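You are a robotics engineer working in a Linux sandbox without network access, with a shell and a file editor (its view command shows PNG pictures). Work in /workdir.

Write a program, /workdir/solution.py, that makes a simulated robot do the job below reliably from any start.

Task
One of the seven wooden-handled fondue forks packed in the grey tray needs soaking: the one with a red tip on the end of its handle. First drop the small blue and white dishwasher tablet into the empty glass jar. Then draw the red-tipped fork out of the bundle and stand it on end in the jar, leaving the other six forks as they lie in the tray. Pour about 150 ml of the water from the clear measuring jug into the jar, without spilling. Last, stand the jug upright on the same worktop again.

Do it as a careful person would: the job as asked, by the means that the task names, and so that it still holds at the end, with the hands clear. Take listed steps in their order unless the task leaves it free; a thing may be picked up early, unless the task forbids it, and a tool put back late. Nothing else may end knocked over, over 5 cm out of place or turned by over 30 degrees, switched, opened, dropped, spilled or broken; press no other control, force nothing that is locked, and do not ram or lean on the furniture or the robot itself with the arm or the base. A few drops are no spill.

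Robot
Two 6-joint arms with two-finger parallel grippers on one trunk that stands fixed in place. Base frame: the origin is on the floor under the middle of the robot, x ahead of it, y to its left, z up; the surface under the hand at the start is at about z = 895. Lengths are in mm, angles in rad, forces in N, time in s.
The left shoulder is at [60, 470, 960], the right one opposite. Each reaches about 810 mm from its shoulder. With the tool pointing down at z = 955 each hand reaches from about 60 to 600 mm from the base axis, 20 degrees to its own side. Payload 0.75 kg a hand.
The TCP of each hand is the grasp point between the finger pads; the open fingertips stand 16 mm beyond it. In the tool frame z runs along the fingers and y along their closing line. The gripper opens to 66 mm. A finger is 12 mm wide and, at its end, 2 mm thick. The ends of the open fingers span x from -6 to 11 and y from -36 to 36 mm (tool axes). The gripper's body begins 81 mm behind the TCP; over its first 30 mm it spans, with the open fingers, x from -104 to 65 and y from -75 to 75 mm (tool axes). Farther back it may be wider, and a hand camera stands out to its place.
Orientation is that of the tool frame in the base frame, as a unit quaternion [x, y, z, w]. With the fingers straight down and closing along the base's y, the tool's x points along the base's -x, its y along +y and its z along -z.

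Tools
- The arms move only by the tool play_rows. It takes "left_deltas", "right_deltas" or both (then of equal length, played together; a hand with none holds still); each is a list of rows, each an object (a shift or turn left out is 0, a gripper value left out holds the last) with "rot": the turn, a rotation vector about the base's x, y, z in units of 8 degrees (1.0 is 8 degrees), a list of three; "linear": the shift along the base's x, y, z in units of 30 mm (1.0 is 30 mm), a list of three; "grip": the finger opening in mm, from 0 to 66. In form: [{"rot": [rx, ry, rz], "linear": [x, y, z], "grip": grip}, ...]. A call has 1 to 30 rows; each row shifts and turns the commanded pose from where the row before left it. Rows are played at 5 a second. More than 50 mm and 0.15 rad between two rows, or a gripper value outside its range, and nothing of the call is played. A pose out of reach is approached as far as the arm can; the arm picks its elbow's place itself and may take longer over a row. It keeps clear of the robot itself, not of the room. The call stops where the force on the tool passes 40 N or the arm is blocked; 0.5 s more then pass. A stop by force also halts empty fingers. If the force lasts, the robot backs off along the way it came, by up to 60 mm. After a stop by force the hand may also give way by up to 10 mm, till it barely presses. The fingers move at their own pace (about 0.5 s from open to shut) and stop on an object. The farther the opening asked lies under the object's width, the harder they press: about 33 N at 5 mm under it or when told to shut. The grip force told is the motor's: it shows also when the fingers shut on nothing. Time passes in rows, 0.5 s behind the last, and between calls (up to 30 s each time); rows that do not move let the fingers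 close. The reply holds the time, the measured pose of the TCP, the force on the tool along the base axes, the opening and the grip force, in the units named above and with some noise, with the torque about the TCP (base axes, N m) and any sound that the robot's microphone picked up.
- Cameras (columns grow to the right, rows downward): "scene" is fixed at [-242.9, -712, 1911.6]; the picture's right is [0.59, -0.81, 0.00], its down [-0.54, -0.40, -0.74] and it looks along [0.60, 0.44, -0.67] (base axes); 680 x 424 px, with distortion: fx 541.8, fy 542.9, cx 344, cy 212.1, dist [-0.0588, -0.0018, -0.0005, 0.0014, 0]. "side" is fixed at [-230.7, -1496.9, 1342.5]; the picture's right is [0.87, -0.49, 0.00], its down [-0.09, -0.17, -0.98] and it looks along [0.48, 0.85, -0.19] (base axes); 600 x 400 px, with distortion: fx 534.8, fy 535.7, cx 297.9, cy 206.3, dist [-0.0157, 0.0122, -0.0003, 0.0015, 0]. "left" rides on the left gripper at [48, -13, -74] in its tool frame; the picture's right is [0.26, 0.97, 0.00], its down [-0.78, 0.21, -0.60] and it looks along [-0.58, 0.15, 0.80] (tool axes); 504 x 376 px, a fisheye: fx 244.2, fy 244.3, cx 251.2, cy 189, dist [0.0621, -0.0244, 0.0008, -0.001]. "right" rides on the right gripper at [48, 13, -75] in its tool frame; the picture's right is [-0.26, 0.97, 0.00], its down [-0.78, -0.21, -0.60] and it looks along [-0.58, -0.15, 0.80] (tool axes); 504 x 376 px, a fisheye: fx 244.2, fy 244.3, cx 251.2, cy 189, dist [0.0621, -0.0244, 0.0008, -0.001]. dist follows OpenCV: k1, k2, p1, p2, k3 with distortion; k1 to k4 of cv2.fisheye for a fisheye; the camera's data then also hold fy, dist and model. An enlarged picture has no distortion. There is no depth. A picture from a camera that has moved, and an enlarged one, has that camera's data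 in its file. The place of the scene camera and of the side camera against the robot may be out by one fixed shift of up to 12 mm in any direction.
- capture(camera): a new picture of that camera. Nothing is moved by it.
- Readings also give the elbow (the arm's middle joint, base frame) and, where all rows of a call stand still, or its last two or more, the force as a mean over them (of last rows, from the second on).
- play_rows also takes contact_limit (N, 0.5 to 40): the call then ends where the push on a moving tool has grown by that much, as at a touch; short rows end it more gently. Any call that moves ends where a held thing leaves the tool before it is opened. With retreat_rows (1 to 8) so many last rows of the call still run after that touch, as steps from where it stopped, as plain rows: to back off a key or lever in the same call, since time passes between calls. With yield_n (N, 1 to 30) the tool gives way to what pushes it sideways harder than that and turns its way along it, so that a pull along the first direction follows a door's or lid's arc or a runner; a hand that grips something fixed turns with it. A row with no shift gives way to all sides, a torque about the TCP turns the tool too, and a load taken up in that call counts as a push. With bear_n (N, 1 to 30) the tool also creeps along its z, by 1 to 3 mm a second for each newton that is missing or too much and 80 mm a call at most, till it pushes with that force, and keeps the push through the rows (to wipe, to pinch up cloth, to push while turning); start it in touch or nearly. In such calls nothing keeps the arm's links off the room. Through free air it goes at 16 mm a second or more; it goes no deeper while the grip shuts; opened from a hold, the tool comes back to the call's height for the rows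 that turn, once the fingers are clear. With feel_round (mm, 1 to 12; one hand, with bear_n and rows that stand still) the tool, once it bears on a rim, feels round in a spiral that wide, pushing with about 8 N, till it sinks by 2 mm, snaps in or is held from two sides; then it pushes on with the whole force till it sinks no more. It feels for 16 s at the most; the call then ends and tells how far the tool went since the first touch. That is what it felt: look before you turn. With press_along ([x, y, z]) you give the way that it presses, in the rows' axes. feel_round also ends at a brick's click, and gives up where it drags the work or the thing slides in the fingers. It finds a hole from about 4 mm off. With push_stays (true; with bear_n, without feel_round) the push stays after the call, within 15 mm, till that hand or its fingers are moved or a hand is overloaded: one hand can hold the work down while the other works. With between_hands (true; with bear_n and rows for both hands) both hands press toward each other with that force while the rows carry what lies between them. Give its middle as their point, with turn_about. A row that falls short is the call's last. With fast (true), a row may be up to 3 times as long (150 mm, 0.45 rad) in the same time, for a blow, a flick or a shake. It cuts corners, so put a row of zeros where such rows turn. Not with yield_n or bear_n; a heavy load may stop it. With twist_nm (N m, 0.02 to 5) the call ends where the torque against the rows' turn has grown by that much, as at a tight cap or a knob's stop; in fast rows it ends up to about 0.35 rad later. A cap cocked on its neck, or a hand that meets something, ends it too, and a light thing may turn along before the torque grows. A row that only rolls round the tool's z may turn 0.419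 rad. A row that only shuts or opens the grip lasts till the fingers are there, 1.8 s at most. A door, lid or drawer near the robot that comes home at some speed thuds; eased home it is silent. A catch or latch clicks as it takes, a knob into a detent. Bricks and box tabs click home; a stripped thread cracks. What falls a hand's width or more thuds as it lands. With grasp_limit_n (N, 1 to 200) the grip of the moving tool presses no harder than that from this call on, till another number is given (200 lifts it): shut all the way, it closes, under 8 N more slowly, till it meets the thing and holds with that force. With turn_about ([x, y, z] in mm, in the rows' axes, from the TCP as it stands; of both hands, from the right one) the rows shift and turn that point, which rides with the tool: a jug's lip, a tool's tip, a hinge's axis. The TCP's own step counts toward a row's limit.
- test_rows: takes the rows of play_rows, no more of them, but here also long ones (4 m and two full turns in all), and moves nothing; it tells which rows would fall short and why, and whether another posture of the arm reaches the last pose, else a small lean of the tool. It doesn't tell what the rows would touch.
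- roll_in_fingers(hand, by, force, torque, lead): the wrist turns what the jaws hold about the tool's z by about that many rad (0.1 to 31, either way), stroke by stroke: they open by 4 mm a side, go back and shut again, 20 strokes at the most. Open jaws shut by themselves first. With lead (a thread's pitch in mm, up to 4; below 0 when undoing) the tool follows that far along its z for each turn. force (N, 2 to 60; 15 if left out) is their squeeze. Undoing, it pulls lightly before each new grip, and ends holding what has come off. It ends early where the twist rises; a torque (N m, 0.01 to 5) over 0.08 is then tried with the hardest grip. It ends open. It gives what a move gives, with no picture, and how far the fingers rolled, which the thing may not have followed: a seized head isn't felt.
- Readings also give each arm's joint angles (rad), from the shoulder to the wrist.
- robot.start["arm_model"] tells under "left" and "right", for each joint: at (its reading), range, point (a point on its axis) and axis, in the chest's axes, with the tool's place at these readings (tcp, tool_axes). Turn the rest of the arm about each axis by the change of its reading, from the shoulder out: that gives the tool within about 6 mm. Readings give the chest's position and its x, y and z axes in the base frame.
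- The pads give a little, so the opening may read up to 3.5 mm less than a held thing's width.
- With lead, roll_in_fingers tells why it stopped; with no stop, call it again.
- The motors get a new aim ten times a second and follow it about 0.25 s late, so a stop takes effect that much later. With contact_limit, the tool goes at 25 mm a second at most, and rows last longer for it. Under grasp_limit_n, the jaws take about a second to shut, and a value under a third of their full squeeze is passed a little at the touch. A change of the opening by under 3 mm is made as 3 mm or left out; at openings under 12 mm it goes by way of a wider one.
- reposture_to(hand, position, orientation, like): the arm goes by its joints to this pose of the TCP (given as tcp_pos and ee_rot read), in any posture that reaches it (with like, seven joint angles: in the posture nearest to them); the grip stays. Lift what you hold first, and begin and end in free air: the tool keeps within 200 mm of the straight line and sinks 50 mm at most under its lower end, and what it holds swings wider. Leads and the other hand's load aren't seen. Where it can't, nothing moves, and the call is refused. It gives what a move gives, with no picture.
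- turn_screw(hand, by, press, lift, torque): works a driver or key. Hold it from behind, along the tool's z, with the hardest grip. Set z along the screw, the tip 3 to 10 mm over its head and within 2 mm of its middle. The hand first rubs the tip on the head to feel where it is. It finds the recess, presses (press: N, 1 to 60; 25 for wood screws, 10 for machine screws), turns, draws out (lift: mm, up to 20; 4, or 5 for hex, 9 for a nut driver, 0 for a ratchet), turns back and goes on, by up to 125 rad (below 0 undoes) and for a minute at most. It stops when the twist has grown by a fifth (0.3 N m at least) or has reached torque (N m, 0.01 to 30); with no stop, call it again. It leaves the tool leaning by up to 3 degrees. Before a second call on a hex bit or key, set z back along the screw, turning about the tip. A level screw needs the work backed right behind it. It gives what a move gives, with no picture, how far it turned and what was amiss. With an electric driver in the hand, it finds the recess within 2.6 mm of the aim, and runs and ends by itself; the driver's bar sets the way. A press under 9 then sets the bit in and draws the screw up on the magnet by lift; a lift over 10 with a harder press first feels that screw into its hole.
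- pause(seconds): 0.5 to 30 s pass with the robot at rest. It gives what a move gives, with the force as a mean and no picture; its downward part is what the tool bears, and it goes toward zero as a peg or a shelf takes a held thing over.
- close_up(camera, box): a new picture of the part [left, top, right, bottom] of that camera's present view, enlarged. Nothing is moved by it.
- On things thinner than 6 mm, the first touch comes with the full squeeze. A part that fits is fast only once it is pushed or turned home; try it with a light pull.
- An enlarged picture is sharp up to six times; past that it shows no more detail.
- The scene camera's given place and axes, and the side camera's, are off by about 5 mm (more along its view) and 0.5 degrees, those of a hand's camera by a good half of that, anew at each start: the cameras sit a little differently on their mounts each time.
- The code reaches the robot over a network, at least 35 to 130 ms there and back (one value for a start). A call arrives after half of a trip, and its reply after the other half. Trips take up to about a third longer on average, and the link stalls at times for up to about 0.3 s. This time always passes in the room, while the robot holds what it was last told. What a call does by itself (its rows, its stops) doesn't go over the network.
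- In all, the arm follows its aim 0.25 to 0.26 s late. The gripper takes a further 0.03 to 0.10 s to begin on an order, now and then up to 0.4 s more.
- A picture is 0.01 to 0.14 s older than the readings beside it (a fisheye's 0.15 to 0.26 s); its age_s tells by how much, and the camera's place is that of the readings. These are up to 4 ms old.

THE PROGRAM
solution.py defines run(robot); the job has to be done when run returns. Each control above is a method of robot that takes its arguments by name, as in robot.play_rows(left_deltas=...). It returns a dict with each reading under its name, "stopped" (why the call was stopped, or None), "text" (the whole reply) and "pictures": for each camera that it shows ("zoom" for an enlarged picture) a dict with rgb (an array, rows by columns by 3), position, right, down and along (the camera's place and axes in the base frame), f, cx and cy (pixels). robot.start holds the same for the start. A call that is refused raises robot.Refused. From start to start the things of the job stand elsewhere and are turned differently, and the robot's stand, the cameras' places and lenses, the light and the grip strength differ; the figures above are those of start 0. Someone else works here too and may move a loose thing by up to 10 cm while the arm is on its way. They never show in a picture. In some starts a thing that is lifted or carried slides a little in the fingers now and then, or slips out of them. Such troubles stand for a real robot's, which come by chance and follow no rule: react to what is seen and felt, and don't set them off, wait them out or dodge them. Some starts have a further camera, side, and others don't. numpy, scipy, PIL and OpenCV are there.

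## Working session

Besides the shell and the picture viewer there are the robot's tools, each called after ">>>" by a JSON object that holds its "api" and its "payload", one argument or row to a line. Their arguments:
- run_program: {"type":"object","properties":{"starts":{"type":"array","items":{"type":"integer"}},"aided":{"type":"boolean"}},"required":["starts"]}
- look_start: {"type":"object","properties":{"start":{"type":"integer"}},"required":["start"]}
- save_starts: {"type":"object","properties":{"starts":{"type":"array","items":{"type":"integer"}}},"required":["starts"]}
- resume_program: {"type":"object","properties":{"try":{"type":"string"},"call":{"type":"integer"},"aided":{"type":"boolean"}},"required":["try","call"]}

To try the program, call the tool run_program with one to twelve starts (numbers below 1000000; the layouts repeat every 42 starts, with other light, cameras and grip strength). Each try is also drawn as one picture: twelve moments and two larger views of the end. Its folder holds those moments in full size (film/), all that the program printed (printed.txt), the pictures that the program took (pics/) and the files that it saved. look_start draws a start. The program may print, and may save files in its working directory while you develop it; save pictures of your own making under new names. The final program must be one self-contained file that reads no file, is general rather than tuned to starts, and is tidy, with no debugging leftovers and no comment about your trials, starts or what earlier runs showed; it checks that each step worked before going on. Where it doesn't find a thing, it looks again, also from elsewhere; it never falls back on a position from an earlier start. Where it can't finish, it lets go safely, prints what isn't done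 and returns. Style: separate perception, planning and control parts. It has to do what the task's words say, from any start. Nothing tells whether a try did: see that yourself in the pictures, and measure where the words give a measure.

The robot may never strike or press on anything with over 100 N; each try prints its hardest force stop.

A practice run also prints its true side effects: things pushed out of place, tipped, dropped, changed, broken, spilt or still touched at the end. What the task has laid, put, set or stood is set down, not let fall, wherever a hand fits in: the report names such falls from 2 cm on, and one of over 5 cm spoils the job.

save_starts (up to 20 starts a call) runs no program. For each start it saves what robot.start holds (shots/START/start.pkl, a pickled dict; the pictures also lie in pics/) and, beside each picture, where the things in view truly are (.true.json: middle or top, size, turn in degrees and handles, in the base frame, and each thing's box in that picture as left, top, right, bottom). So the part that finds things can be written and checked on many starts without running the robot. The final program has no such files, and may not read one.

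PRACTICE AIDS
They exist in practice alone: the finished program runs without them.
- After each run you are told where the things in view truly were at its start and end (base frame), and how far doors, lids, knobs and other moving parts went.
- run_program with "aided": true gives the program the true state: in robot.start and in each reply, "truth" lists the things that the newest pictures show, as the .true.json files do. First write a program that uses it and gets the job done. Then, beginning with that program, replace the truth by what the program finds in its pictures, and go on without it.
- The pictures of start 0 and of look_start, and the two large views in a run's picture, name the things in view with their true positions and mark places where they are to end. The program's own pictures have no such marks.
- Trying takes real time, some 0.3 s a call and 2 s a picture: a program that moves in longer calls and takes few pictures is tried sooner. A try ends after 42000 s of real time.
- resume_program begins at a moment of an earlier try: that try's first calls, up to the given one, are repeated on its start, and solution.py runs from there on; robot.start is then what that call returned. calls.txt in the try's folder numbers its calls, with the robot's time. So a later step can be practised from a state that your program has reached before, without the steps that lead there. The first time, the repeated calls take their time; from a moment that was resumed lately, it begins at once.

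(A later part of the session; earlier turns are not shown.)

```bash
cd /workdir && cat parts/d_things.py
```

```text
# ======================================================================================
# Perception: the things of the job. A vessel's frame is at the middle of its foot, z upward,
# and the jug's spout lies along x. The tablet's is at its middle, z towards its blue face;
# the fork's is at its red tip, z towards the prongs.
# ======================================================================================

TABLET_SIZE = np.array([36.0, 26.0, 14.0])
JAR_HEIGHT, JAR_FLOOR, JAR_BORE, JAR_MOUTH = 125.0, 6.0, 40.0, 35.0
JAR_PROFILE = np.array([(43, 2), (44, 10), (44, 97), (38, 110), (38, JAR_HEIGHT)])  # radius, height
JUG_HEIGHT = 140.0
JUG_PROFILE = np.array([(43, 1), (48, JUG_HEIGHT)])
JUG_HANDLE = np.array([(-52, 0, 118.7), (-73, 0, 117.5), (-83, 0, 114), (-88, 0, 105), (-87.3, 0, 87),
                       (-86.7, 0, 68), (-86, 0, 50), (-82, 0, 40), (-73, 0, 34.5), (-50, 0, 30)])
HANDLE_RADIUS = 6.2
FORK_LENGTH, FORK_HANDLE, FORK_RADIUS = 246.0, 100.0, 5.0
TRAY_RIM = 30.0
SURE = 0.95  # the evidence under an outline that shows a vessel is there


def standing(x, y, yaw=0.0, height=0.0):
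    return pose(rotation(yaw * Z), on_top([x, y], height))


def yaw_of(T):
    return np.arctan2(T[1, 0], T[0, 0])


def ring(radius, height, angles):
    return np.stack(np.broadcast_arrays(radius * np.cos(angles), radius * np.sin(angles), height), -1)


def facing_arc(eye, radius, height, half=70 * DEG, count=8):
    """The part of a level circle that faces the eye."""
    return strokes(ring(radius, height, np.arctan2(eye[1], eye[0]) + np.linspace(-half, half, count + 1)))


def vessel_outline(profile, eye):
    """Flanks, rim and foot of a round vessel, as seen from eye in its own frame."""
    heights = np.linspace(profile[0, 1] + 4, profile[-1, 1], 9)
    radii = np.interp(heights, profile[:, 1], profile[:, 0])
    bearing, aside = np.arctan2(eye[1], eye[0]), np.arccos(np.minimum(radii / np.hypot(*eye[:2]), 0.9))
    flanks = [strokes(ring(radii, heights, bearing + side * aside)) for side in (-1, 1)]
    return np.concatenate(flanks + [strokes(ring(*profile[-1], np.linspace(0.4, 2 * np.pi - 0.4, 19))),
                                    facing_arc(eye, *profile[0])])


def tube_outline(line, radius, eye):
    """The two flanks of a round bar along a line of points."""
    pieces = strokes(line)
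    aside = radius * unit(np.cross(pieces[:, 1] - pieces[:, 0], pieces.mean(1) - eye))[:, None]
    return np.concatenate([pieces + aside, pieces - aside])


def jar_outline(eye):
    return vessel_outline(JAR_PROFILE, eye)


def jug_body_outline(eye):
    return vessel_outline(JUG_PROFILE, eye)


def handle_outline(eye):
    return tube_outline(JUG_HANDLE, HANDLE_RADIUS, eye)


def jug_outline(eye):
    return np.concatenate([jug_body_outline(eye), handle_outline(eye)])


def tablet_outline(eye):
    """The tablet's border, and the seam between its two colours."""
    half, lines = TABLET_SIZE / 2 - 0.4, []
    for along, a, b in ((X, Y, Z), (Y, Z, X), (Z, X, Y)):
        corners = np.array([a + b, a - b, b - a, -a - b]) * half
        aside = unit(corners - eye) @ np.cross(along, eye)
        lines += [(corners[np.argmin(aside)], along), (corners[np.argmax(aside)], along)]
    lines += [(np.sign(eye) * half * X, Y), (np.sign(eye) * half * Y, X)]
    return np.concatenate([strokes(middle + np.outer(np.linspace(-0.8, 0.8, 3), along * half)) for middle, along in lines])


def fork_outline(eye):
    across = unit(np.cross(Z, eye)) * FORK_RADIUS * 0.7
    ends = [[[*across[:2], z], [*-across[:2], z]] for z in (0.0, 10.0)]
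    return np.concatenate([tube_outline(np.outer(np.linspace(2, FORK_HANDLE - 5, 9), Z), FORK_RADIUS, eye), ends])


def held_fork_outline(eye):
    """The flanks of the handle, and of the steel stem next to it."""
    line = np.outer(np.arange(2, 175, 12), Z)
    return tube_outline(line, np.where(line[1:, 2] < FORK_HANDLE, FORK_RADIUS, 1.5)[:, None, None], eye)


def bar_edges(shape, poses, camera, depth):
    """For each of some poses of a round bar, and each piece of it: how clearly both its flanks show."""
    flanks = np.concatenate([apply(T, shape(apply(inverse(T), camera.position))) for T in poses])
    scale = camera.focal[0] / np.linalg.norm(flanks.mean((0, 1)) - camera.position)
    edges = edge_evidence(camera, camera.project(flanks), np.linspace(-2, 2, 7) * scale, max(depth * scale, 2.5))[0]
    return np.sqrt(np.maximum(edges.max(1), 0)).reshape(len(poses), 2, -1).min(1)


def better_half(values, weights):
    """The weighted mean of the better half of some values; a thing may be hidden in the other pictures."""
    order, quota = np.argsort(-values), weights.sum() * (len(values) // 2 + 1) / len(values)
    return float(np.diff(np.minimum(np.r_[0, np.cumsum(weights[order])], quota)) @ values[order] / quota)


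def fit_thing(shape, T, cameras, shift, turn, reaches, depth=3.0, about=(0, 0, 0)):
    """Refine a thing's pose, doubtful by shift (mm) and turn (rad) along the base's axes; also the evidence."""
    spread = np.r_[np.broadcast_to(shift, 3), np.broadcast_to(turn, 3)].astype(float)
    free, pivot = spread > 0, pose(p=about)

    def moved(numbers):
        six = np.zeros(6)
        six[free] = numbers
        return nudged(T @ pivot, six) @ inverse(pivot)

    def outline(numbers, camera):
        P = moved(numbers)
        return apply(P, shape(apply(inverse(P), camera.position)))

    def shown(numbers, camera):
        return camera.shows(outline(numbers, camera).mean(1)).mean()

    cameras = [camera for camera in cameras if shown(0 * spread[free], camera) > 0.3]
    if not cameras:
        return T, 0.0
    numbers, evidence = fit_outline(outline, cameras, 0 * spread[free], spread[free], reaches, depth)
    return moved(numbers), better_half(evidence, np.array([shown(numbers, camera) ** 2 + 1e-6 for camera in cameras]))


def grid(low, high, step):
    return np.stack(np.meshgrid(*[np.arange(a, b, step) for a, b in zip(low, high)]), -1).reshape(-1, 2)


def peaks(points, scores, apart, count):
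    """The best points, no two of them near each other."""
    chosen = []
    while len(chosen) < count and len(points):
        chosen.append(points[np.argmax(scores)])
        far = np.linalg.norm(points - chosen[-1], axis=1) > apart
        points, scores = points[far], scores[far]
    return chosen


def veiled_places(covers, places, count):
    """Those of some places where something round, pale and of a jar's size dims the worktop's speckle."""
    turn = np.r_[np.linspace(-90, 90, 7), [-90, 90] * 3, np.linspace(90, 270, 7)] * DEG
    height = np.r_[np.zeros(7), np.repeat([30, 60, 90], 2), np.full(7, 120)]
    scores = np.zeros(len(places))
    for cover in covers:
        eye = cover.eye
        angles = np.arctan2(eye[1] - places[:, 1], eye[0] - places[:, 0])[:, None] + turn

        def behind(layer, radius):
            points = on_top(places)[:, None] + ring(radius, height, angles)
            ground = eye + (points - eye) * ((eye[2] - TOP) / np.maximum(eye[2] - points[..., 2], 1))[..., None]
            return sample(np.pad(layer[1:-1, 1:-1].astype(np.float32), 1), (ground[..., :2] - MAP_FROM)[..., ::-1])

        inside = behind(cover.bare, 32) + behind(cover.bare, 12)
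        scores += (behind(cover.bare, 57) * behind(cover.veiled, 32) - 0.5 * inside).sum(1)
    return peaks(places[scores > 0], scores[scores > 0], 50, count)


def handle_evidence(camera, jugs):
    """For each of some poses of the jug in one place: how well a pale bar with two edges shows where its handle would be."""
    eye = apply(inverse(jugs[0]), camera.position)
    wall = apply(jugs[0], np.concatenate([facing_arc(eye, 46, height).mean(1) for height in (80, 100, 120)]))
    if camera.shows(wall).sum() < 4:
        return np.zeros(len(jugs))
    pale = np.median(sample(camera.rgb, camera.project(wall[camera.shows(wall)])), 0)
    edges, pieces = np.minimum(bar_edges(handle_outline, jugs, camera, 4), 1.2), strokes(JUG_HANDLE)
    bar = np.array([apply(T, np.linspace(pieces[:, 0], pieces[:, 1], 7, axis=1)[:, 1:-1]) for T in jugs])
    colour = sample(camera.rgb, camera.project(bar)) / pale
    milky = np.clip((colour.min(-1) - np.ptp(colour, axis=-1) - 0.55) / 0.2, -1, 1).mean(-1)
    shown = camera.shows(bar.mean(2).reshape(-1, 3)).reshape(milky.shape)
    return (milky * np.where(milky > 0, edges, 0.5) * shown).mean(1)


def vessel_fits(shape, places, cameras):
    """(evidence, pose) of a round vessel fitted at each place, the best first."""
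    fits = [fit_thing(shape, standing(*xy), cameras, (8, 8, 0), 0, (16, 6, 3))[::-1] for xy in places]
    return sorted(fits, key=lambda fit: -fit[0])


def with_handle(body, cameras):
    """The jug's whole pose, given that of its round body."""
    jugs = [standing(*body[:2, 3], yaw) for yaw in np.arange(0, 360, 4) * DEG]
    T = jugs[np.argmax(np.sum([handle_evidence(camera, jugs) for camera in cameras], 0))]
    return fit_thing(jug_outline, T, cameras, (2, 2, 0), (0, 0, 0.1), (5, 2))[0]


def find_vessels(cameras, covers):
    """The jar and the jug, anywhere on the worktop; None for both if one is missing."""
    places = veiled_places(covers, grid([250, -430], [720, 340], 6), 5)
    pairs = [(min(a, b), a + b, jar, jug) for a, jar in vessel_fits(jar_outline, places, cameras)
             for b, jug in vessel_fits(jug_body_outline, places, cameras) if np.linalg.norm(jar[:2, 3] - jug[:2, 3]) > 80]
    weaker, _, jar, jug = max(pairs, key=lambda pair: pair[1], default=(0, 0, None, None))
    return (jar, with_handle(jug, cameras)) if weaker > SURE else (None, None)


def refind_vessel(shape, last, other, cameras):
    """A vessel that stood at last and may have been moved a hand's width, though not onto the other; or None."""
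    evidence, T = vessel_fits(shape, [last[:2, 3]], cameras)[0]
    print("      refind", round(evidence, 2), (T[:2, 3] - last[:2, 3]).round(1).tolist())  #DBG
    if evidence < SURE + 0.1:
        places = last[:2, 3] + grid([-126, -126], [127, 127], 6)
        places = places[np.linalg.norm(places - other[:2, 3], axis=1) > 80]
        fits = vessel_fits(shape, veiled_places(map(Cover, cameras), places, 3), cameras)
        print("         others", [(round(e, 2), (T[:2, 3] - last[:2, 3]).round(1).tolist()) for e, T in fits[:2]])  #DBG
        if fits and fits[0][0] > evidence + 0.1:
            evidence, T = fits[0]
    return T if evidence > SURE - 0.1 else None


def held_jug(expected, tool, cameras):
    """The jug in the fingers, where it may have slid or swung round; or None. A large change has to be seen clearly."""
    def fit(start):
        T, evidence = fit_thing(jug_outline, start, cameras, 2.5, 0.08, (10, 5, 2), about=apply(inverse(expected), tool[:3, 3]))
        change = difference(inverse(T) @ tool, inverse(expected) @ tool)
        return evidence - np.linalg.norm(change[:3]) / 300 - np.linalg.norm(change[3:]) / 4, T

    fits = [fit(expected)]
    if fits[0][0] < SURE:
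        for swivel, swing in grid([-60, -60], [61, 61], 15) * DEG:
            T = turned(expected, swing * tool[:3, 1], tool[:3, 3])
            fits += [fit(turned(T @ pose(p=-slide * Z), swivel * T[:3, 2], tool[:3, 3])) for slide in (0, 18)]
    score, T = max(fits, key=lambda fit: fit[0])
    print("      held", round(score, 2), len(fits), (difference(inverse(expected) @ T, np.eye(4)) * [1, 1, 1, 57, 57, 57]).round().astype(int), "tilt", round(np.arccos(T[2, 2]) / DEG, 1))  #DBG
    return T if score > SURE - 0.12 else None


def patches(mask):
    """The pixels of each connected part of a mask."""
    _, labels, stats, _ = cv2.connectedComponentsWithStats(mask.astype(np.uint8))
    return [np.argwhere(labels == label)[:, ::-1] for label in np.flatnonzero(stats[1:, cv2.CC_STAT_AREA] >= 6) + 1]


def sightings(camera, mask, least, most):
    """(eye, ray, area) of each patch of a mask on the worktop with an area between least and most (mm2)."""
    found = []
    for pixels in patches(mask):
        point = camera.on_level(pixels, TOP + 20).mean(0)
        area = len(pixels) * (np.linalg.norm(point - camera.position) / camera.focal[0]) ** 2
        if least < area < most and camera.sees(pixels).all() and np.all(np.abs(point[:2] - [450, -50]) < [330, 560]):
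            found.append((camera.position, unit(point - camera.position), area))
    return found


def meetings(sights, heights, within):
    """The points in which two or more lines of sight meet, the best seen first.

    They lie at one of some heights over the worktop; at the first, unless the lines tell otherwise.
    """
    heights = np.array(heights, float)[:, None]
    while len(sights) > 1:
        eyes, rays, areas = map(np.array, zip(*sights))
        points = eyes + rays * ((TOP + heights - eyes[:, 2]) / rays[:, 2])[..., None]
        votes = np.maximum(1 - (np.linalg.norm(np.cross(points[:, :, None] - eyes, rays), axis=-1) / within) ** 2, 0)
        weights = (votes @ np.sqrt(areas)) * (votes.sum(-1) > 1.3) * (1 - np.abs(heights - heights[0]) / 1000)
        if not weights.any():
            return
        level, seed = np.unravel_index(np.argmax(weights), weights.shape)
        yield np.average(points[level], 0, votes[level, seed])
        sights = [sight for sight, vote in zip(sights, votes[level, seed]) if vote == 0]


def channels(camera):
    return np.moveaxis(blur(camera.rgb, 0.7) + 8, -1, 0)


def blue_mask(camera):
    r, g, b = channels(camera)
    return (b > 1.3 * r) & (g > 1.12 * r) & (b > g) & (g > 0.6 * b) & (b > 70)


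def tablet_likeness(tablets, cameras):
    """For each of many poses, up to 1: how well the tablet's blue, and its white where that faces up, fit the pictures."""
    steps = (-0.8, -0.27, 0.27, 0.8)
    spots = np.array([np.roll([side, u, v], k) for k in range(3) for side in (-1, 1) for u in steps for v in steps])
    areas = TABLET_SIZE.prod() / (np.abs(np.trunc(spots)) @ TABLET_SIZE) / 16
    points, normals = [np.einsum("nij,mj->nmi", tablets[:, :3, :3], v) for v in (spots * TABLET_SIZE / 2, np.trunc(spots))]
    blue, white = spots[:, 2] > 0, (spots[:, 2] < 0) & (normals[..., 2] > 0.7)
    middle, disc, scores = tablets[:, :3, 3].mean(0), grid([-34, -34], [35, 35], 2), []
    for camera in cameras:
        if camera.shows(middle[None])[0]:
            pixels, mask = camera.project(points + tablets[:, None, :3, 3]), blue_mask(camera).astype(np.float32)
            around = middle + disc[np.linalg.norm(disc, axis=1) < 34] @ tool_axes(middle - camera.position, X)[:, :2].T
            all_blue = 4 * sample(mask, camera.project(around)).sum()
            shown = np.maximum(normals @ unit(camera.position - middle), 0) * areas
            found = np.minimum((shown * blue * sample(mask, pixels)).sum(-1), all_blue)
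            found += (shown * white * sample(np.clip((channels(camera).min(0) - 140) / 30, 0, 1) * (1 - mask), pixels)).sum(-1)
            scores.append(2 * found / ((shown * (blue + 2 * white)).sum(-1) + all_blue + 30))
    return np.mean(np.sort(scores, 0)[len(scores) // 3:], 0) if scores else np.zeros(len(tablets))


def tablet_about(middle, cameras):
    """The likeness and the pose of the tablet near a point: on any of its faces, on the worktop or on something low."""
    fits = []
    for turn, size in ((0 * X, 14), (np.pi * X, 14), (np.pi / 2 * X, 26), (np.pi / 2 * Y, 36)):
        raised = middle[2] - TOP > size / 2 + 12
        tablets = np.array([standing(*xy, yaw, middle[2] - TOP - 2 if raised else size / 2) @ pose(rotation(turn))
                            for xy in middle[:2] + grid([-12, -12], [13, 13], 4) for yaw in np.arange(0, 360, 15) * DEG])
        T = tablets[np.argmax(tablet_likeness(tablets, cameras))]
        T = fit_thing(tablet_outline, T, cameras, (3, 3, 3 * raised), (0.1 * raised, 0.1 * raised, 0.2), (4, 2, 1.5), 2.0)[0]
        fits.append((tablet_likeness(T[None], cameras)[0] - size / 500, T))
    print("      tablet likeness", [round(float(fit[0]), 2) for fit in fits], (middle - TOP * Z).round())  #DBG
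    return max(fits, key=lambda fit: fit[0])


def find_tablet(cameras, jar, least):
    """The tablet outside the jar, no higher than on the forks and with at least some likeness; or None."""
    sights = [sight for camera in cameras for sight in sightings(camera, blue_mask(camera), 70, 1700)]
    fits = [tablet_about(middle, cameras) for middle in meetings(sights, [11, *range(4, 120, 3)], 22)
            if np.linalg.norm(middle[:2] - jar[:2, 3]) > 48 and middle[2] < TOP + 57]
    likeness, T = max(fits, key=lambda fit: fit[0], default=(0, None))
    return T if likeness > least else None


def refind_tablet(last, cameras):
    """The tablet from near by; None if it no longer lies as it did."""
    tablets = np.array([nudged(last, np.r_[xy, 0, 0, 0, yaw]) for xy in grid([-18, -18], [19, 19], 3) for yaw in np.arange(-90, 90, 15) * DEG])
    T = tablets[np.argmax(tablet_likeness(tablets, cameras))]
    T = fit_thing(tablet_outline, T, cameras, (3, 3, 0), (0, 0, 0.2), (4, 2, 1.5), 2.0)[0]
    print("      tablet again", tablet_likeness(T[None], cameras).round(2), (difference(T, last) * [1, 1, 1, 57, 57, 57]).round(1))  #DBG
    unmoved = apart(T, last) < 14 and abs(difference(T, last)[5]) < 25 * DEG
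    return T if unmoved and tablet_likeness(T[None], cameras)[0] > 0.5 else None


def tablet_in(jar, cameras):
    """Where on the jar's floor the tablet lies, either side up, in the jar's frame; or None."""
    places = grid([-22, -22], [23, 23], 2)
    places = np.pad(places[np.linalg.norm(places, axis=1) < 23], ((0, 0), (0, 1)))
    turn = np.arange(8) * np.pi / 4
    lump = np.concatenate([ring(11, JAR_FLOOR + 3, turn), ring(11, JAR_FLOOR + 12, turn), ring(4, JAR_FLOOR + 8, turn)])
    shares = []
    for camera in cameras:
        pixels = camera.project(apply(jar, places[:, None] + lump))
        if camera.sees(pixels).all():
            colour = blur(camera.rgb, 1.5 * camera.focal[0] / np.linalg.norm(jar[:3, 3] - camera.position)) + 8
            floor = camera.project(apply(jar, ring(36, np.array([[10], [25]]), np.arange(24) * np.pi / 12)))
            seen = sample(colour, pixels) / np.median(sample(colour, floor), (0, 1))
            shares.append((((seen[..., 2] > 1.2 * seen[..., 0]) & (seen[..., 2] > 1)) | (seen.min(-1) > 1.22)).mean(1))
    print("      tablet shares", [round(float(s.max()), 2) for s in shares])  #DBG
    showing = [share for share in shares if share.max() > 0.35]
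    if len(showing) <= 0.6 * len(shares):
        return None
    share = np.mean(showing, 0)
    return places[share > share.max() - 0.05].mean(0)


def red_mask(camera):
    r, g, b = channels(camera)
    return (r > 1.75 * g) & (b > 0.8 * g) & (r > 60)


def red_votes(cameras, forks, within):
    """For each of some poses of the fork: how many pictures show something small and red near its tip."""
    tips, votes = forks[:, :3, 3] + 4.5 * forks[:, :3, 2], np.zeros(len(forks))
    for camera in cameras:
        sight, misses = tips - camera.position, np.full(len(tips), float(within))
        for pixels in patches(red_mask(camera)):
            area = len(pixels) * (np.linalg.norm(sight, axis=1) / camera.focal[0]) ** 2
            miss = np.linalg.norm(np.cross(sight, camera.rays(pixels.mean(0))), axis=1)
            misses = np.where((area > 15) & (area < 300), np.minimum(misses, miss), misses)
        votes += 1 - (misses / within) ** 2
    return votes


def fork_from(tip, slopes, cameras):
    """The fork with its red tip at a point: it lies the way, at one of some slopes, in which a strip of wood shows."""
    ways = np.array([ring(np.cos(slope), np.sin(slope), np.arange(0, 360, 1.5) * DEG) for slope in slopes])
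    lines, wood = tip + ways[..., None, :] * np.arange(10, FORK_HANDLE - 10, 3)[:, None], np.zeros(ways.shape[:2])
    for camera in cameras:
        r, _, b = channels(camera)
        aside = 8 * unit(np.cross(ways, tip - camera.position))[..., None, :]
        pixels = camera.project([lines, lines + aside, lines - aside])
        middle, *flanks = sample(np.clip(r - 1.15 * b, 0, 30), pixels)
        wood += ((middle - 0.4 * sum(flanks)) * camera.sees(pixels).all(0)).mean(-1)
    wood = ndimage.gaussian_filter1d(wood, 1.5, mode="wrap")
    print("      wood", wood.max(1).round())  #DBG
    way = ways.reshape(-1, 3)[np.argmax(wood * np.r_[1, np.full(len(slopes) - 1, 0.8)][:, None])]
    T = pose(tool_axes(way, Z), tip - 4.5 * way - Z)
    return fit_thing(fork_outline, T, cameras, (2, 2, 1), (0.01, 0.01, 0.03), (3, 1.5), 2.0)[0]


def find_fork(cameras):
    """The red-tipped fork where it lies, most likely with its prongs down at the worktop's level; or None."""
    sights = [sight for camera in cameras for sight in sightings(camera, red_mask(camera), 25, 300)]
    tip = next(meetings(sights, [TRAY_RIM + 6, *range(4, 60)], 8), None)
    return None if tip is None else fork_from(tip, np.arcsin((TOP + np.array([6, 30, 55]) - tip[2]) / FORK_LENGTH), cameras)


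def refind_fork(last, cameras):
    """The fork from near by, at the height at which it lay; or None."""
    sights = [sight for camera in cameras for sight in sightings(camera, red_mask(camera), 25, 300)]
    tip = next(meetings(sights, [apply(last, 4.5 * Z)[2] - TOP + 1], 8), None)
    return None if tip is None else fork_from(tip, [np.arcsin(last[2, 2])], cameras)


def held_fork(expected, cameras):
    """The fork in the fingers, where it may have slid or swivelled between the pads; None if its red tip is not there."""
    forks, middle = np.array([expected @ pose(p=slide * Z) for slide in range(-35, 36)]), FORK_HANDLE / 2 * Z
    votes = red_votes(cameras, forks, 12)
    if not votes.any():
        return None
    forks = forks[np.argmax(votes)] @ [turned(pose(p=shift * Y), swivel * DEG * X, middle) for shift, swivel in grid([-12, -24], [13, 25], 2)]
    votes = 0.15 * red_votes(cameras, forks, 10)
    votes += sum(np.minimum(bar_edges(held_fork_outline, forks, camera, 2), 1.8).mean(1) for camera in cameras)
    return fit_thing(held_fork_outline, forks[np.argmax(votes)], cameras, 1.5, 0.025, (3, 1.5), 2.0, about=middle)[0]


def in_mouth(jar, fork):
    """Whether an upright fork passes through the jar's mouth."""
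    tip, way = apply(inverse(jar), fork[:3, 3]), fork[:3, 2]
    return np.linalg.norm((tip + way * (JAR_HEIGHT - tip[2]) / way[2])[:2]) < JAR_MOUTH


def leaning_fork(yaw, lean):
    """The fork in the jar's frame, with its prongs on the floor and its stem on the rim."""
    up = np.sin(lean) * heading(yaw) + np.cos(lean) * Z
    prongs = (JAR_MOUTH - 2) * heading(yaw) + JAR_HEIGHT * Z - up * (JAR_HEIGHT - JAR_FLOOR) / up[2]
    return pose(tool_axes(-up, heading(yaw + np.pi / 2)), prongs + FORK_LENGTH * up)


def standing_fork(jar, cameras, lying, expected):
    """How the fork leans in the jar, in the jar's frame; None if its red tip does not show up there as well as where it may lie.

    Where it is expected to stand, one picture will do.
    """
    forks = np.array([leaning_fork(yaw, lean) for yaw, lean in grid([0, 2], [360, 35], 3) * DEG])
    votes = red_votes(cameras, jar @ forks, 25)
    rival = 0 if lying is None else red_votes(cameras, lying[None], 25)[0]
    print("      standing votes", votes.max().round(2), "rival", np.round(rival, 2), len(cameras))  #DBG
    if votes.max() < max(2.3 if expected is None else 0.8, rival - 0.5):
        return None
    if expected is not None:
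        votes -= np.linalg.norm(forks[:, :3, 3] - expected[:3, 3], axis=1) / 500
    return forks[np.argmax(votes)]
```

```bash
cd /workdir && cat parts/g_plans.py
```

```text
# ======================================================================================
# Planning: which hand takes each thing, how, and how it brings it to the jar
# ======================================================================================

PAD = np.array([3.5, 0.0, 9.0])  # the middle of the fingertips' pads, in the tool frame
FORK_HOLD = 45.0  # from the red tip
FORK_OPENING, HANDLE_OPENING, RIM_OPENING = 16.0, 30.0, 30.0
JUG_LIP = np.array([48.0, 0.0, JUG_HEIGHT])
LIFT = 85.0
CRUISING_HEIGHT = 125.0  # of the jug's foot; that leaves room for it to slide and swing in the fingers
# Bearing and pitch of the fingers on the jug's handle, in degrees; the more from the side, the less it can swivel in them
POURING_HOLDS = [(80, 20), (80, 30), (80, 40), (90, 20), (90, 30), (90, 40), (100, 20), (100, 30)]
CARRYING_HOLDS = POURING_HOLDS + [(75, 26), (75, 35), (68, 28), (68, 40)]
# The jug's tilt in degrees, and how far its lip is then short of the jar's middle and over the jar's rim
POURING_ARC = np.array([(0, 75, 135), (20, 55, 105), (40, 28, 58), (52, 14, 36), (62, 10, 27), (82, 10, 17), (100, 10, 17)], float)


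class Scene:
    """Where the things of the job are thought to be; a thing in a hand or in the jar is None."""

    def __init__(self, arms, front, covered, tablet, fork, jar, jug):
        self.arms, self.tablet, self.fork, self.jar, self.jug = arms, tablet, fork, jar, jug
        self.tablet_in_jar = self.fork_in_jar = None
        self.failures = []  # (arm, grasp) of the attempts at the present step that went wrong
        cells = map_cells(Room.CELL)
        for T, x, radius in ((jar, 0, 65), (jug, 0, 72), (jug, -75, 35), (tablet, 0, 30)):
            if T is not None:
                covered = covered & (np.linalg.norm(cells - apply(T, x * X)[:2], axis=-1) > radius)
        self.room = Room(front, covered & (cells[..., 0] > front))

    def other(self, arm):
        return next(other for other in self.arms if other is not arm)

    def against(self, arm, grasp):
        """The handicap of a hand and a grasp that have failed before."""
        return sum(0.3 + 0.6 * np.allclose(grasp, failed, atol=0.05) for used, failed in self.failures if used is arm)

    def space(self, arm, opening, held=NO_BALLS, without=(), low=False):
        """The free space of an arm, leaving out the things named in without."""
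        vessels, bodies, other = [], [], self.other(arm)
        if "other arm" not in without:
            bodies.append(Figure(other, 66, other.held).whole(other.q))
        if "jar" not in without:
            vessels.append((self.jar, 44, JAR_HEIGHT))
        if "fork" not in without and self.fork_in_jar is not None:
            bodies.append(placed(self.jar @ self.fork_in_jar, FORK_BALLS))
        if "jug" not in without and not (arm.burdened or other.burdened):
            vessels.append((self.jug, 48, JUG_HEIGHT))
            bodies.append(placed(self.jug, JUG_BALLS[-len(HANDLE_BALLS) - 1:]))
        return Space(Figure(arm, opening, held), self.room, vessels, bodies, low)


def merit(space, poses, least=6.0, enough=30.0):
    """For candidates (..., k, 4, 4) of k poses in a row: 0 to 2 for room and ease; minus infinity if impossible."""
    q = space.figure.kinematics.solve(poses)
    easy = ease(space.figure.kinematics, q).min(-1)
    good = (easy > 0.08) & (np.abs(np.diff(q, axis=-2)).max((-1, -2), initial=0) < 0.9)
    clear = np.full(easy.shape, -1.0)
    clear[good] = space.clearance(q[good].reshape(-1, 6)).reshape(-1, q.shape[-2]).min(-1)
    return np.where(clear > least, easy + np.minimum(clear, enough) / enough, -np.inf)


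def best(choices):
    """The choice with the highest merit, which each holds first, without that; None if all are impossible."""
    choices = [choice for choice in choices if np.isfinite(choice[0])]
    return max(choices, key=lambda choice: choice[0])[1:] if choices else None


def pinch(R, point):
    """The tool's pose with its pads on a point."""
    return pose(R, np.asarray(point, float) - R @ PAD)


def backed(T, distance):
    return shifted(T, -distance * T[:3, 2])


def tablet_grasps(tablet):
    """(tool in the tablet's frame, width between the fingers, handicap), for the face that it lies on."""
    up = np.argmax(np.abs(tablet[2, :3]))
    for across in {0, 1, 2} - {up}:
        for yaw in np.arctan2(tablet[1, across], tablet[0, across]) + np.array([-90, 90]) * DEG:
            for lean in np.array([0, 15, -15, 30, -30, 45, 55]) * DEG:
                height = max(7 * np.cos(lean) + 5 * abs(np.sin(lean)) + 2 - TABLET_SIZE[up] / 2, 0)
                G = pinch(tool_facing(yaw, lean), tablet[:3, 3] + height * Z)
                yield inverse(tablet) @ G, TABLET_SIZE[across], 0.4 * (across == 0) + 0.4 * abs(lean)


def plan_tablet(scene):
    """The arm, its grasp and the tablet's width in it. Only as a last resort do the fingers go in among other things."""
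    choices = []
    for arm in scene.arms:
        if plan_drop(scene, arm) is not None:
            for grasp, width, handicap in tablet_grasps(scene.tablet):
                G = scene.tablet @ grasp
                poses = np.array([G, backed(G, 60), shifted(G, 90 * Z)])
                free, among = [merit(scene.space(arm, opening, without=["other arm"], low=True), poses, 2, 15) for opening in (width + 16, None)]
                choices.append((max(free, among - 3) - handicap - scene.against(arm, grasp), arm, grasp, width))
    return best(choices)


def drop_poses(jar, R):
    """Over the jar's mouth, and in it; leaning fingers reach past the middle, so that they stay off the rim."""
    return np.array([pinch(R, apply(jar, (JAR_HEIGHT + up) * Z) + R[:, 2] * [8, 8, 0]) for up in (55, -3)])


def plan_drop(scene, arm):
    """How the tool is turned over the jar."""
    leans, yaws = grid([0, -180], [50, 180], 15).T * DEG
    turns = [tool_facing(yaw, lean) for yaw, lean in zip(yaws, leans)]
    poses = np.array([drop_poses(scene.jar, R) for R in turns])
    scores = merit(scene.space(arm, None, without=["other arm"]), poses) - 0.6 * leans
    scores -= 0.1 * np.abs(np.nan_to_num(arm.kinematics.solve(poses[:, 0])[:, 5]))
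    return turns[np.argmax(scores)] if np.isfinite(scores.max()) else None


def fork_grasp(fork, angle):
    """The tool in the fork's frame, its fingers at an angle to the fork and the red tip in its camera's view."""
    depth = min(apply(fork, FORK_HOLD * Z)[2] - TOP - 1, 10) - 7 * np.sin(angle) - 5 * abs(np.cos(angle))
    return pinch(tool_axes(np.cos(angle) * Z - np.sin(angle) * Y, -X), FORK_HOLD * Z - depth * Y)


def fork_poses(fork, grasp):
    """The tool where it looks at the fork, just over the grasp, and in the grasp."""
    G = fork @ grasp
    return np.array([shifted(G, 65 * Z - 35 * fork[:3, 2]), shifted(G, 24 * Z), G])


def standing_poses(jar, foot, lean, tilt_in):
    """The fork on its way into the jar, till its prongs are on the place foot and it leans by lean (vectors)."""
    poses = []
    for share, height in ((0, JAR_HEIGHT + 22), (0, JAR_HEIGHT - 15), (0.4, 60), (1, foot[2])):
        R = rotation(np.cross(Z, share * lean + (1 - share) * tilt_in * min(height / 110, 1))) @ np.diag([1, -1, -1])
        poses.append(pose(R, jar[:3, 3] + [*share * foot[:2], height] - FORK_LENGTH * R[:, 2]))
    return np.array(poses)


def plan_standing(scene, arm, grasp, holds):
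    """The merit and the tool's poses that stand the fork, held with grasp, on one of the footholds in the jar."""
    toward_arm = unit((arm.kinematics.shoulder - scene.jar[:3, 3]) * [1, 1, 0])
    poses, handicaps = [], []
    for handicap, foot in holds:
        lean = -unit([*foot[:2], 0]) * np.arctan2(np.hypot(*foot[:2]) + JAR_MOUTH - 9, JAR_HEIGHT - foot[2])
        for tilt in np.array([0, 12, 24]) * DEG:
            forks = standing_poses(scene.jar, foot, lean, tilt * toward_arm)
            for roll in np.arange(0, 360, 15) * DEG:
                tools = forks @ pose(rotation(roll * Z)) @ grasp
                poses.append([*tools, backed(tools[-1], 45)])
                handicaps.append(handicap + tilt)
    scores = merit(scene.space(arm, FORK_OPENING, without=["other arm", "fork"]), np.array(poses)) - handicaps
    return scores.max(), poses[np.argmax(scores)]


def plan_fork(scene, holds):
    """The arm and its grasp."""
    choices = []
    for arm in scene.arms:
        for angle, handicap in ((45, 3.0), (55, 1.5), (65, 0.3), (75, 0.0), (85, 0.0), (95, 0.1)):  # steep fingers fit best
            grasp = fork_grasp(scene.fork, angle * DEG)
            poses = fork_poses(scene.fork, grasp)
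            score = min(merit(scene.space(arm, None, without=["other arm"], low=True), poses, 0, 15),
                        merit(scene.space(arm, FORK_OPENING, without=["other arm"]), shifted(poses[-1], LIFT * Z)[None]))
            if np.isfinite(score):
                score += plan_standing(scene, arm, grasp, holds)[0]
                choices.append((score - handicap - scene.against(arm, grasp), arm, grasp))
    return best(choices)


def handle_grasp(bearing, pitch):
    """The tool in the jug's frame, with the straight part of the handle well between the fingers."""
    R = tool_facing(bearing, np.pi / 2 - pitch)
    return shifted(pinch(R, [-87, 0, 78]), 16 * R[:, 2])


def handle_grasps(angles):
    return np.array([handle_grasp(side * bearing, pitch) for side in (-1, 1) for bearing, pitch in np.array(angles) * DEG])


def withdrawn(T, distance):
    """The tool on its way out of a grasp of the jug; flat fingers first leave the handle's loop on a level."""
    along, T = T[..., :3, 2], T.copy()
    first = np.where(along[..., 2:] > -0.72, unit(along * [1, 1, 0]), along)
    T[..., :3, 3] -= min(distance, 30) * first + max(distance - 30, 0) * along
    return T


def rim_grasps():
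    """The tool in the jug's frame, one finger inside the wall and one outside, clear of spout and handle."""
    grasps = []
    for place in np.array([40, 65, 90, 115, 140, -40, -65, -90, -115, -140]) * DEG:
        for side in (-1, 1):
            for lean in np.array([20, 40]) * DEG:
                R = tool_facing(place + side * np.pi / 2, lean)
                grasps.append(shifted(pinch(R, 46 * heading(place) + (JUG_HEIGHT - 10) * Z), 14 * R[:, 2]))
    return np.array(grasps)


def by_handle(grasp):
    return grasp[0, 3] < -60


def firmness(grasp):
    """The handle from the side is the best hold, and on the rim steep fingers are."""
    return 0.3 - 4 * max(grasp[0, 2] - 0.17, 0) if by_handle(grasp) else -2 * (1 + grasp[2, 2])


def sagged(grasp):
    """A grasp of the jug once its weight has turned it in the pads."""
    return turned(grasp, -5 * DEG * unit(np.cross(grasp[:3, 3], Z)), grasp[:3, 3])


def pouring_pose(jar, direction, tilt):
    """The jug with its lip over the jar, its spout pointing in a direction, at a tilt."""
    short, over = [np.interp(tilt / DEG, POURING_ARC[:, 0], POURING_ARC[:, k]) for k in (1, 2)]
    R = rotation(direction * Z) @ rotation(tilt * Y)
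    return pose(R, jar[:3, 3] + (JAR_HEIGHT + over) * Z - short * heading(direction) - R @ JUG_LIP)


POUR_DIRECTIONS = np.arange(0, 360, 15) * DEG


def pouring_merits(scene, arm, grasp):
    """The merit of pouring in each of the directions with the jug held in a grasp."""
    tilts = np.array([0, 20, 40, 55, 70, 80, 90]) * DEG
    poses = np.array([[pouring_pose(scene.jar, direction, tilt) for tilt in tilts] for direction in POUR_DIRECTIONS]) @ grasp
    held = placed(inverse(grasp), JUG_BALLS)
    return np.minimum(merit(scene.space(arm, 10, held, without=["other arm", "jug", "jar"]), poses, 10),
                      merit(scene.space(arm, 10, without=["other arm", "jug"]), poses, 15))


def taking_merits(scene, arm, jugs, grasps, opening, least=4.0):
    """The merit of each grasp of the jug at each of some poses, from the approach to the lift."""
    G = jugs[:, None] @ grasps
    poses = np.stack([withdrawn(G, 65), withdrawn(G, 30), G, pose(p=LIFT * Z) @ G], 2)
    return merit(scene.space(arm, opening, without=["other arm", "jug"], low=True), poses, least, 20)


def free_places(scene, near, within):
    """Places on the bare worktop, well off its edge, where the jug can stand and be turned."""
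    places = near + grid([-within] * 2, [within + 1] * 2, 30)
    tall = scene.room.distance(on_top(places, 70))
    return places[(scene.room.bare_around(places) > 60) & (tall > 85) & (places[:, 0] > scene.room.front + 90)
                  & (np.linalg.norm(places - scene.jar[:2, 3], axis=1) > 135)]


def carrying_route(scene, arm, grasp, start, goal):
    """Joint angles that carry the jug from one pose to an upright one, righting it on the way; or None."""
    space = scene.space(arm, 10, placed(inverse(grasp), JUG_BALLS), without=["jug"])
    space.heavy = True
    lean = Rotation.from_matrix(rotation(-yaw_of(start) * Z) @ start[:3, :3]).as_rotvec()
    axis, tilt = unit(lean + 1e-9), min(np.linalg.norm(lean), 15 * DEG)

    def joints(states):
        T = np.tile(np.eye(4), (len(states), 1, 1))
        T[:, :3, :3] = Kinematics.about(2, states[:, 3]) @ Rotation.from_rotvec(states[:, 4:] * axis).as_matrix()
        T[:, :3, 3] = states[:, :3]
        return arm.kinematics.solve(T @ grasp)

    def rising(state, height):
        """The states from one straight up to a height, as far as there is room."""
        states = state + np.outer(np.arange(0, max(TOP + height - state[2], 1), 8), [0, 0, 1, 0, 0])
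        room = space.clearance(joints(states))
        return states[np.cumprod(room >= min(room[0], 25)) > 0]

    turn = wrap(yaw_of(goal) - yaw_of(start))
    for way, height in product((turn, turn - 2 * np.pi * np.sign(turn)), (CRUISING_HEIGHT, 0)):
        up = rising(np.r_[start[:3, 3], yaw_of(start), tilt], height)
        down = rising(np.r_[goal[:3, 3], yaw_of(start) + way, 0], height)[::-1]
        a, b = up[-1], down[0]
        low, high = np.minimum(a, b) - [220, 120, 0, 0.8, 0], np.maximum(a, b) + [60, 120, 150, 0.8, 0]
        path = space.route(a, b, low, high, np.array([1, 1, 1, 130, 200]), joints)
        if path is not None:
            return np.vstack([joints(up), path, joints(down)])
    return None


def find_pourers(scene):
    """(merit for each direction, arm, grasp) of all handle grasps with which the jar can be filled, the best first."""
    pourers = [(pouring_merits(scene, arm, grasp) - 0.5 * abs(grasp[0, 2]), arm, grasp)
               for arm in scene.arms for grasp in handle_grasps(POURING_HOLDS)]
    return sorted((pourer for pourer in pourers if pourer[0].max() > 0.4), key=lambda pourer: -pourer[0].max())


Pour = namedtuple("Pour", "worth arm grasp jug direction")
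Restaging = namedtuple("Restaging", "arm grasp opening place")


def joint_worth(taking, pouring):
    """Of two merits that both are needed, the lesser counts twice."""
    return taking + pouring + np.minimum(taking, pouring)


def plan_pour(scene, pourers, least):
    """How to take the jug as it stands and pour with it; None if nothing has the least merit."""
    pours = []
    for pouring, arm, grasp in pourers:
        taking = taking_merits(scene, arm, scene.jug[None], grasp[None], HANDLE_OPENING)[0, 0]
        if taking > least and pouring.max() > 0.8 * least:
            worth = joint_worth(taking, pouring.max()) - scene.against(arm, grasp)
            pours.append(Pour(worth, arm, grasp, scene.jug, POUR_DIRECTIONS[np.argmax(pouring)]))
    for pour in sorted(pours, key=lambda pour: -pour.worth)[:6]:
        lifted, ready = shifted(scene.jug, LIFT * Z), pouring_pose(scene.jar, pour.direction, 0)
        if carrying_route(scene, pour.arm, pour.grasp, lifted, ready) is not None:
            return pour
    return None


def plan_restaging(scene, pourers, least):
    """How to set the jug where pouring with it has more than the least worth, or else nearer to the hand that can pour; or None."""
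    here = scene.jug[:2, 3]
    jugs = np.array([standing(*place, yaw) for place in free_places(scene, here, 300) for yaw in np.arange(0, 360, 20) * DEG])
    if not (len(jugs) and pourers):
        return None
    top = [pourer for arm in scene.arms for pourer in [pourer for pourer in pourers if pourer[1] is arm][:8]]
    worth = np.max([joint_worth(taking_merits(scene, arm, jugs, grasp[None], HANDLE_OPENING)[:, 0], pouring.max())
                    for pouring, arm, grasp in top], 0)
    nearer = -np.linalg.norm(jugs[:, :2, 3] - pourers[0][1].kinematics.shoulder[:2], axis=1) / 100
    shift = np.linalg.norm(jugs[:, :2, 3] - here, axis=1)
    turn = np.abs(wrap(np.arctan2(jugs[:, 1, 0], jugs[:, 0, 0]) - yaw_of(scene.jug)))
    useful = (worth >= least) & ((shift > 20) | (turn > 15 * DEG))
    jugs, worth = jugs[useful], np.where(np.isfinite(worth), worth - shift / 600 - 0.1 * turn, nearer)[useful]
    choices = []
    for arm in scene.arms:
        for grasps, opening in ((handle_grasps(CARRYING_HOLDS), HANDLE_OPENING), (rim_grasps(), RIM_OPENING)):
            taking = taking_merits(scene, arm, scene.jug[None], grasps, opening)[0]
            for k in np.argsort(-taking)[:min(np.isfinite(taking).sum(), 10)]:
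                scores = np.minimum(taking_merits(scene, arm, jugs, grasps[k][None], opening)[:, 0], taking[k])
                scores += worth + firmness(grasps[k]) - scene.against(arm, grasps[k])
                choices += [(scores[j], Restaging(arm, grasps[k], opening, jugs[j])) for j in np.argsort(-scores)[:2] if np.isfinite(scores[j])]
    for _, plan in sorted(choices, key=lambda choice: -choice[0])[:10]:
        if carrying_route(scene, plan.arm, plan.grasp, *[shifted(T, LIFT * Z) for T in (scene.jug, plan.place)]) is not None:
            return plan
    return None


def plan_jug(scene, restagings=0):
    """How the jug is set elsewhere, if that is called for, and how it then pours; either may be None."""
    pourers = find_pourers(scene)
    pour = plan_pour(scene, pourers, 1 / (1 + restagings))
    if pour:
        return None, pour
    pour = plan_pour(scene, pourers, 0.0)
    restaging = plan_restaging(scene, pourers, pour.worth + 0.6 if pour else -np.inf)
    if not restaging:
        return None, pour
    later = copy.copy(scene)
    later.jug = restaging.place
    return restaging, plan_pour(later, pourers, 0.0)


def plan_setting_down(scene, arm, grasp, opening, place, exactly):
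    """The pose at which the held jug is set down: near a place, or exactly on it if that is wished and will do; or None."""
    spots = [T[:2, 3] for T in (place, scene.jug) if scene.room.bare_around(T[None, :2, 3])[0] > 40 and apart(T, scene.jar) > 110]
    spots += list(free_places(scene, place[:2, 3], 420))
    jugs = np.array([standing(*xy, yaw_of(place) + turn) for xy in spots for turn in np.arange(0, 360, 20) * DEG]).reshape(-1, 4, 4)
    changes = np.array([apart(jug, place) / 80 + 0.15 * abs(wrap(yaw_of(jug) - yaw_of(place))) for jug in jugs])
    changes += 2 * (jugs[:, 0, 3] > scene.room.front + 375)  # not in among the things at the back
    scores = 2 * taking_merits(scene, arm, jugs, grasp[None], opening, 0)[:, 0] - changes + 5 * exactly * (changes < 1e-6)
    for k in np.argsort(-scores)[:min(np.isfinite(scores).sum(), 20)]:
        if carrying_route(scene, arm, grasp, arm.pose @ inverse(grasp), shifted(jugs[k], LIFT * Z)) is not None:
            return jugs[k]
    return None


def pouring_prospect(scene, direction):
    """How well the water can be poured once the fork stands in the jar and leans in a direction."""
    later = copy.copy(scene)
    later.fork_in_jar = leaning_fork(direction, 24 * DEG)
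    restaging, pour = plan_jug(later)
    detour = 0.9 - firmness(restaging.grasp) if restaging else 0
    if pour:
        return pour.worth - detour - 0.3 * wrap(direction - pour.direction) ** 2
    return max((pourer[0].max() for pourer in find_pourers(later)), default=-3) * 2 - (2 + detour if restaging else 7)


def footholds(scene):
    """(handicap, place on the jar's floor) for the fork's prongs: off the tablet, and so that it leans out of the jug's way."""
    tablet, holds = scene.tablet_in_jar, []
    for direction in np.arange(0, 360, 30) * DEG:
        prospect, choices = pouring_prospect(scene, direction), []
        for radius in (12, 18, 24, 30):
            foot = (JAR_FLOOR + 3) * Z - radius * heading(direction)
            gap = 6 if radius > 20 else 0
            if tablet is not None:
                gap = min(np.linalg.norm((foot - tablet)[:2]) - TABLET_SIZE[0] / 2 - 6, 6)
            choices.append((radius / 60 + 0.1 * (6 - max(gap, -2)) - prospect, foot + (gap < 2) * TABLET_SIZE[2] * Z))
        holds.append(min(choices, key=lambda hold: hold[0]))
    return holds
```

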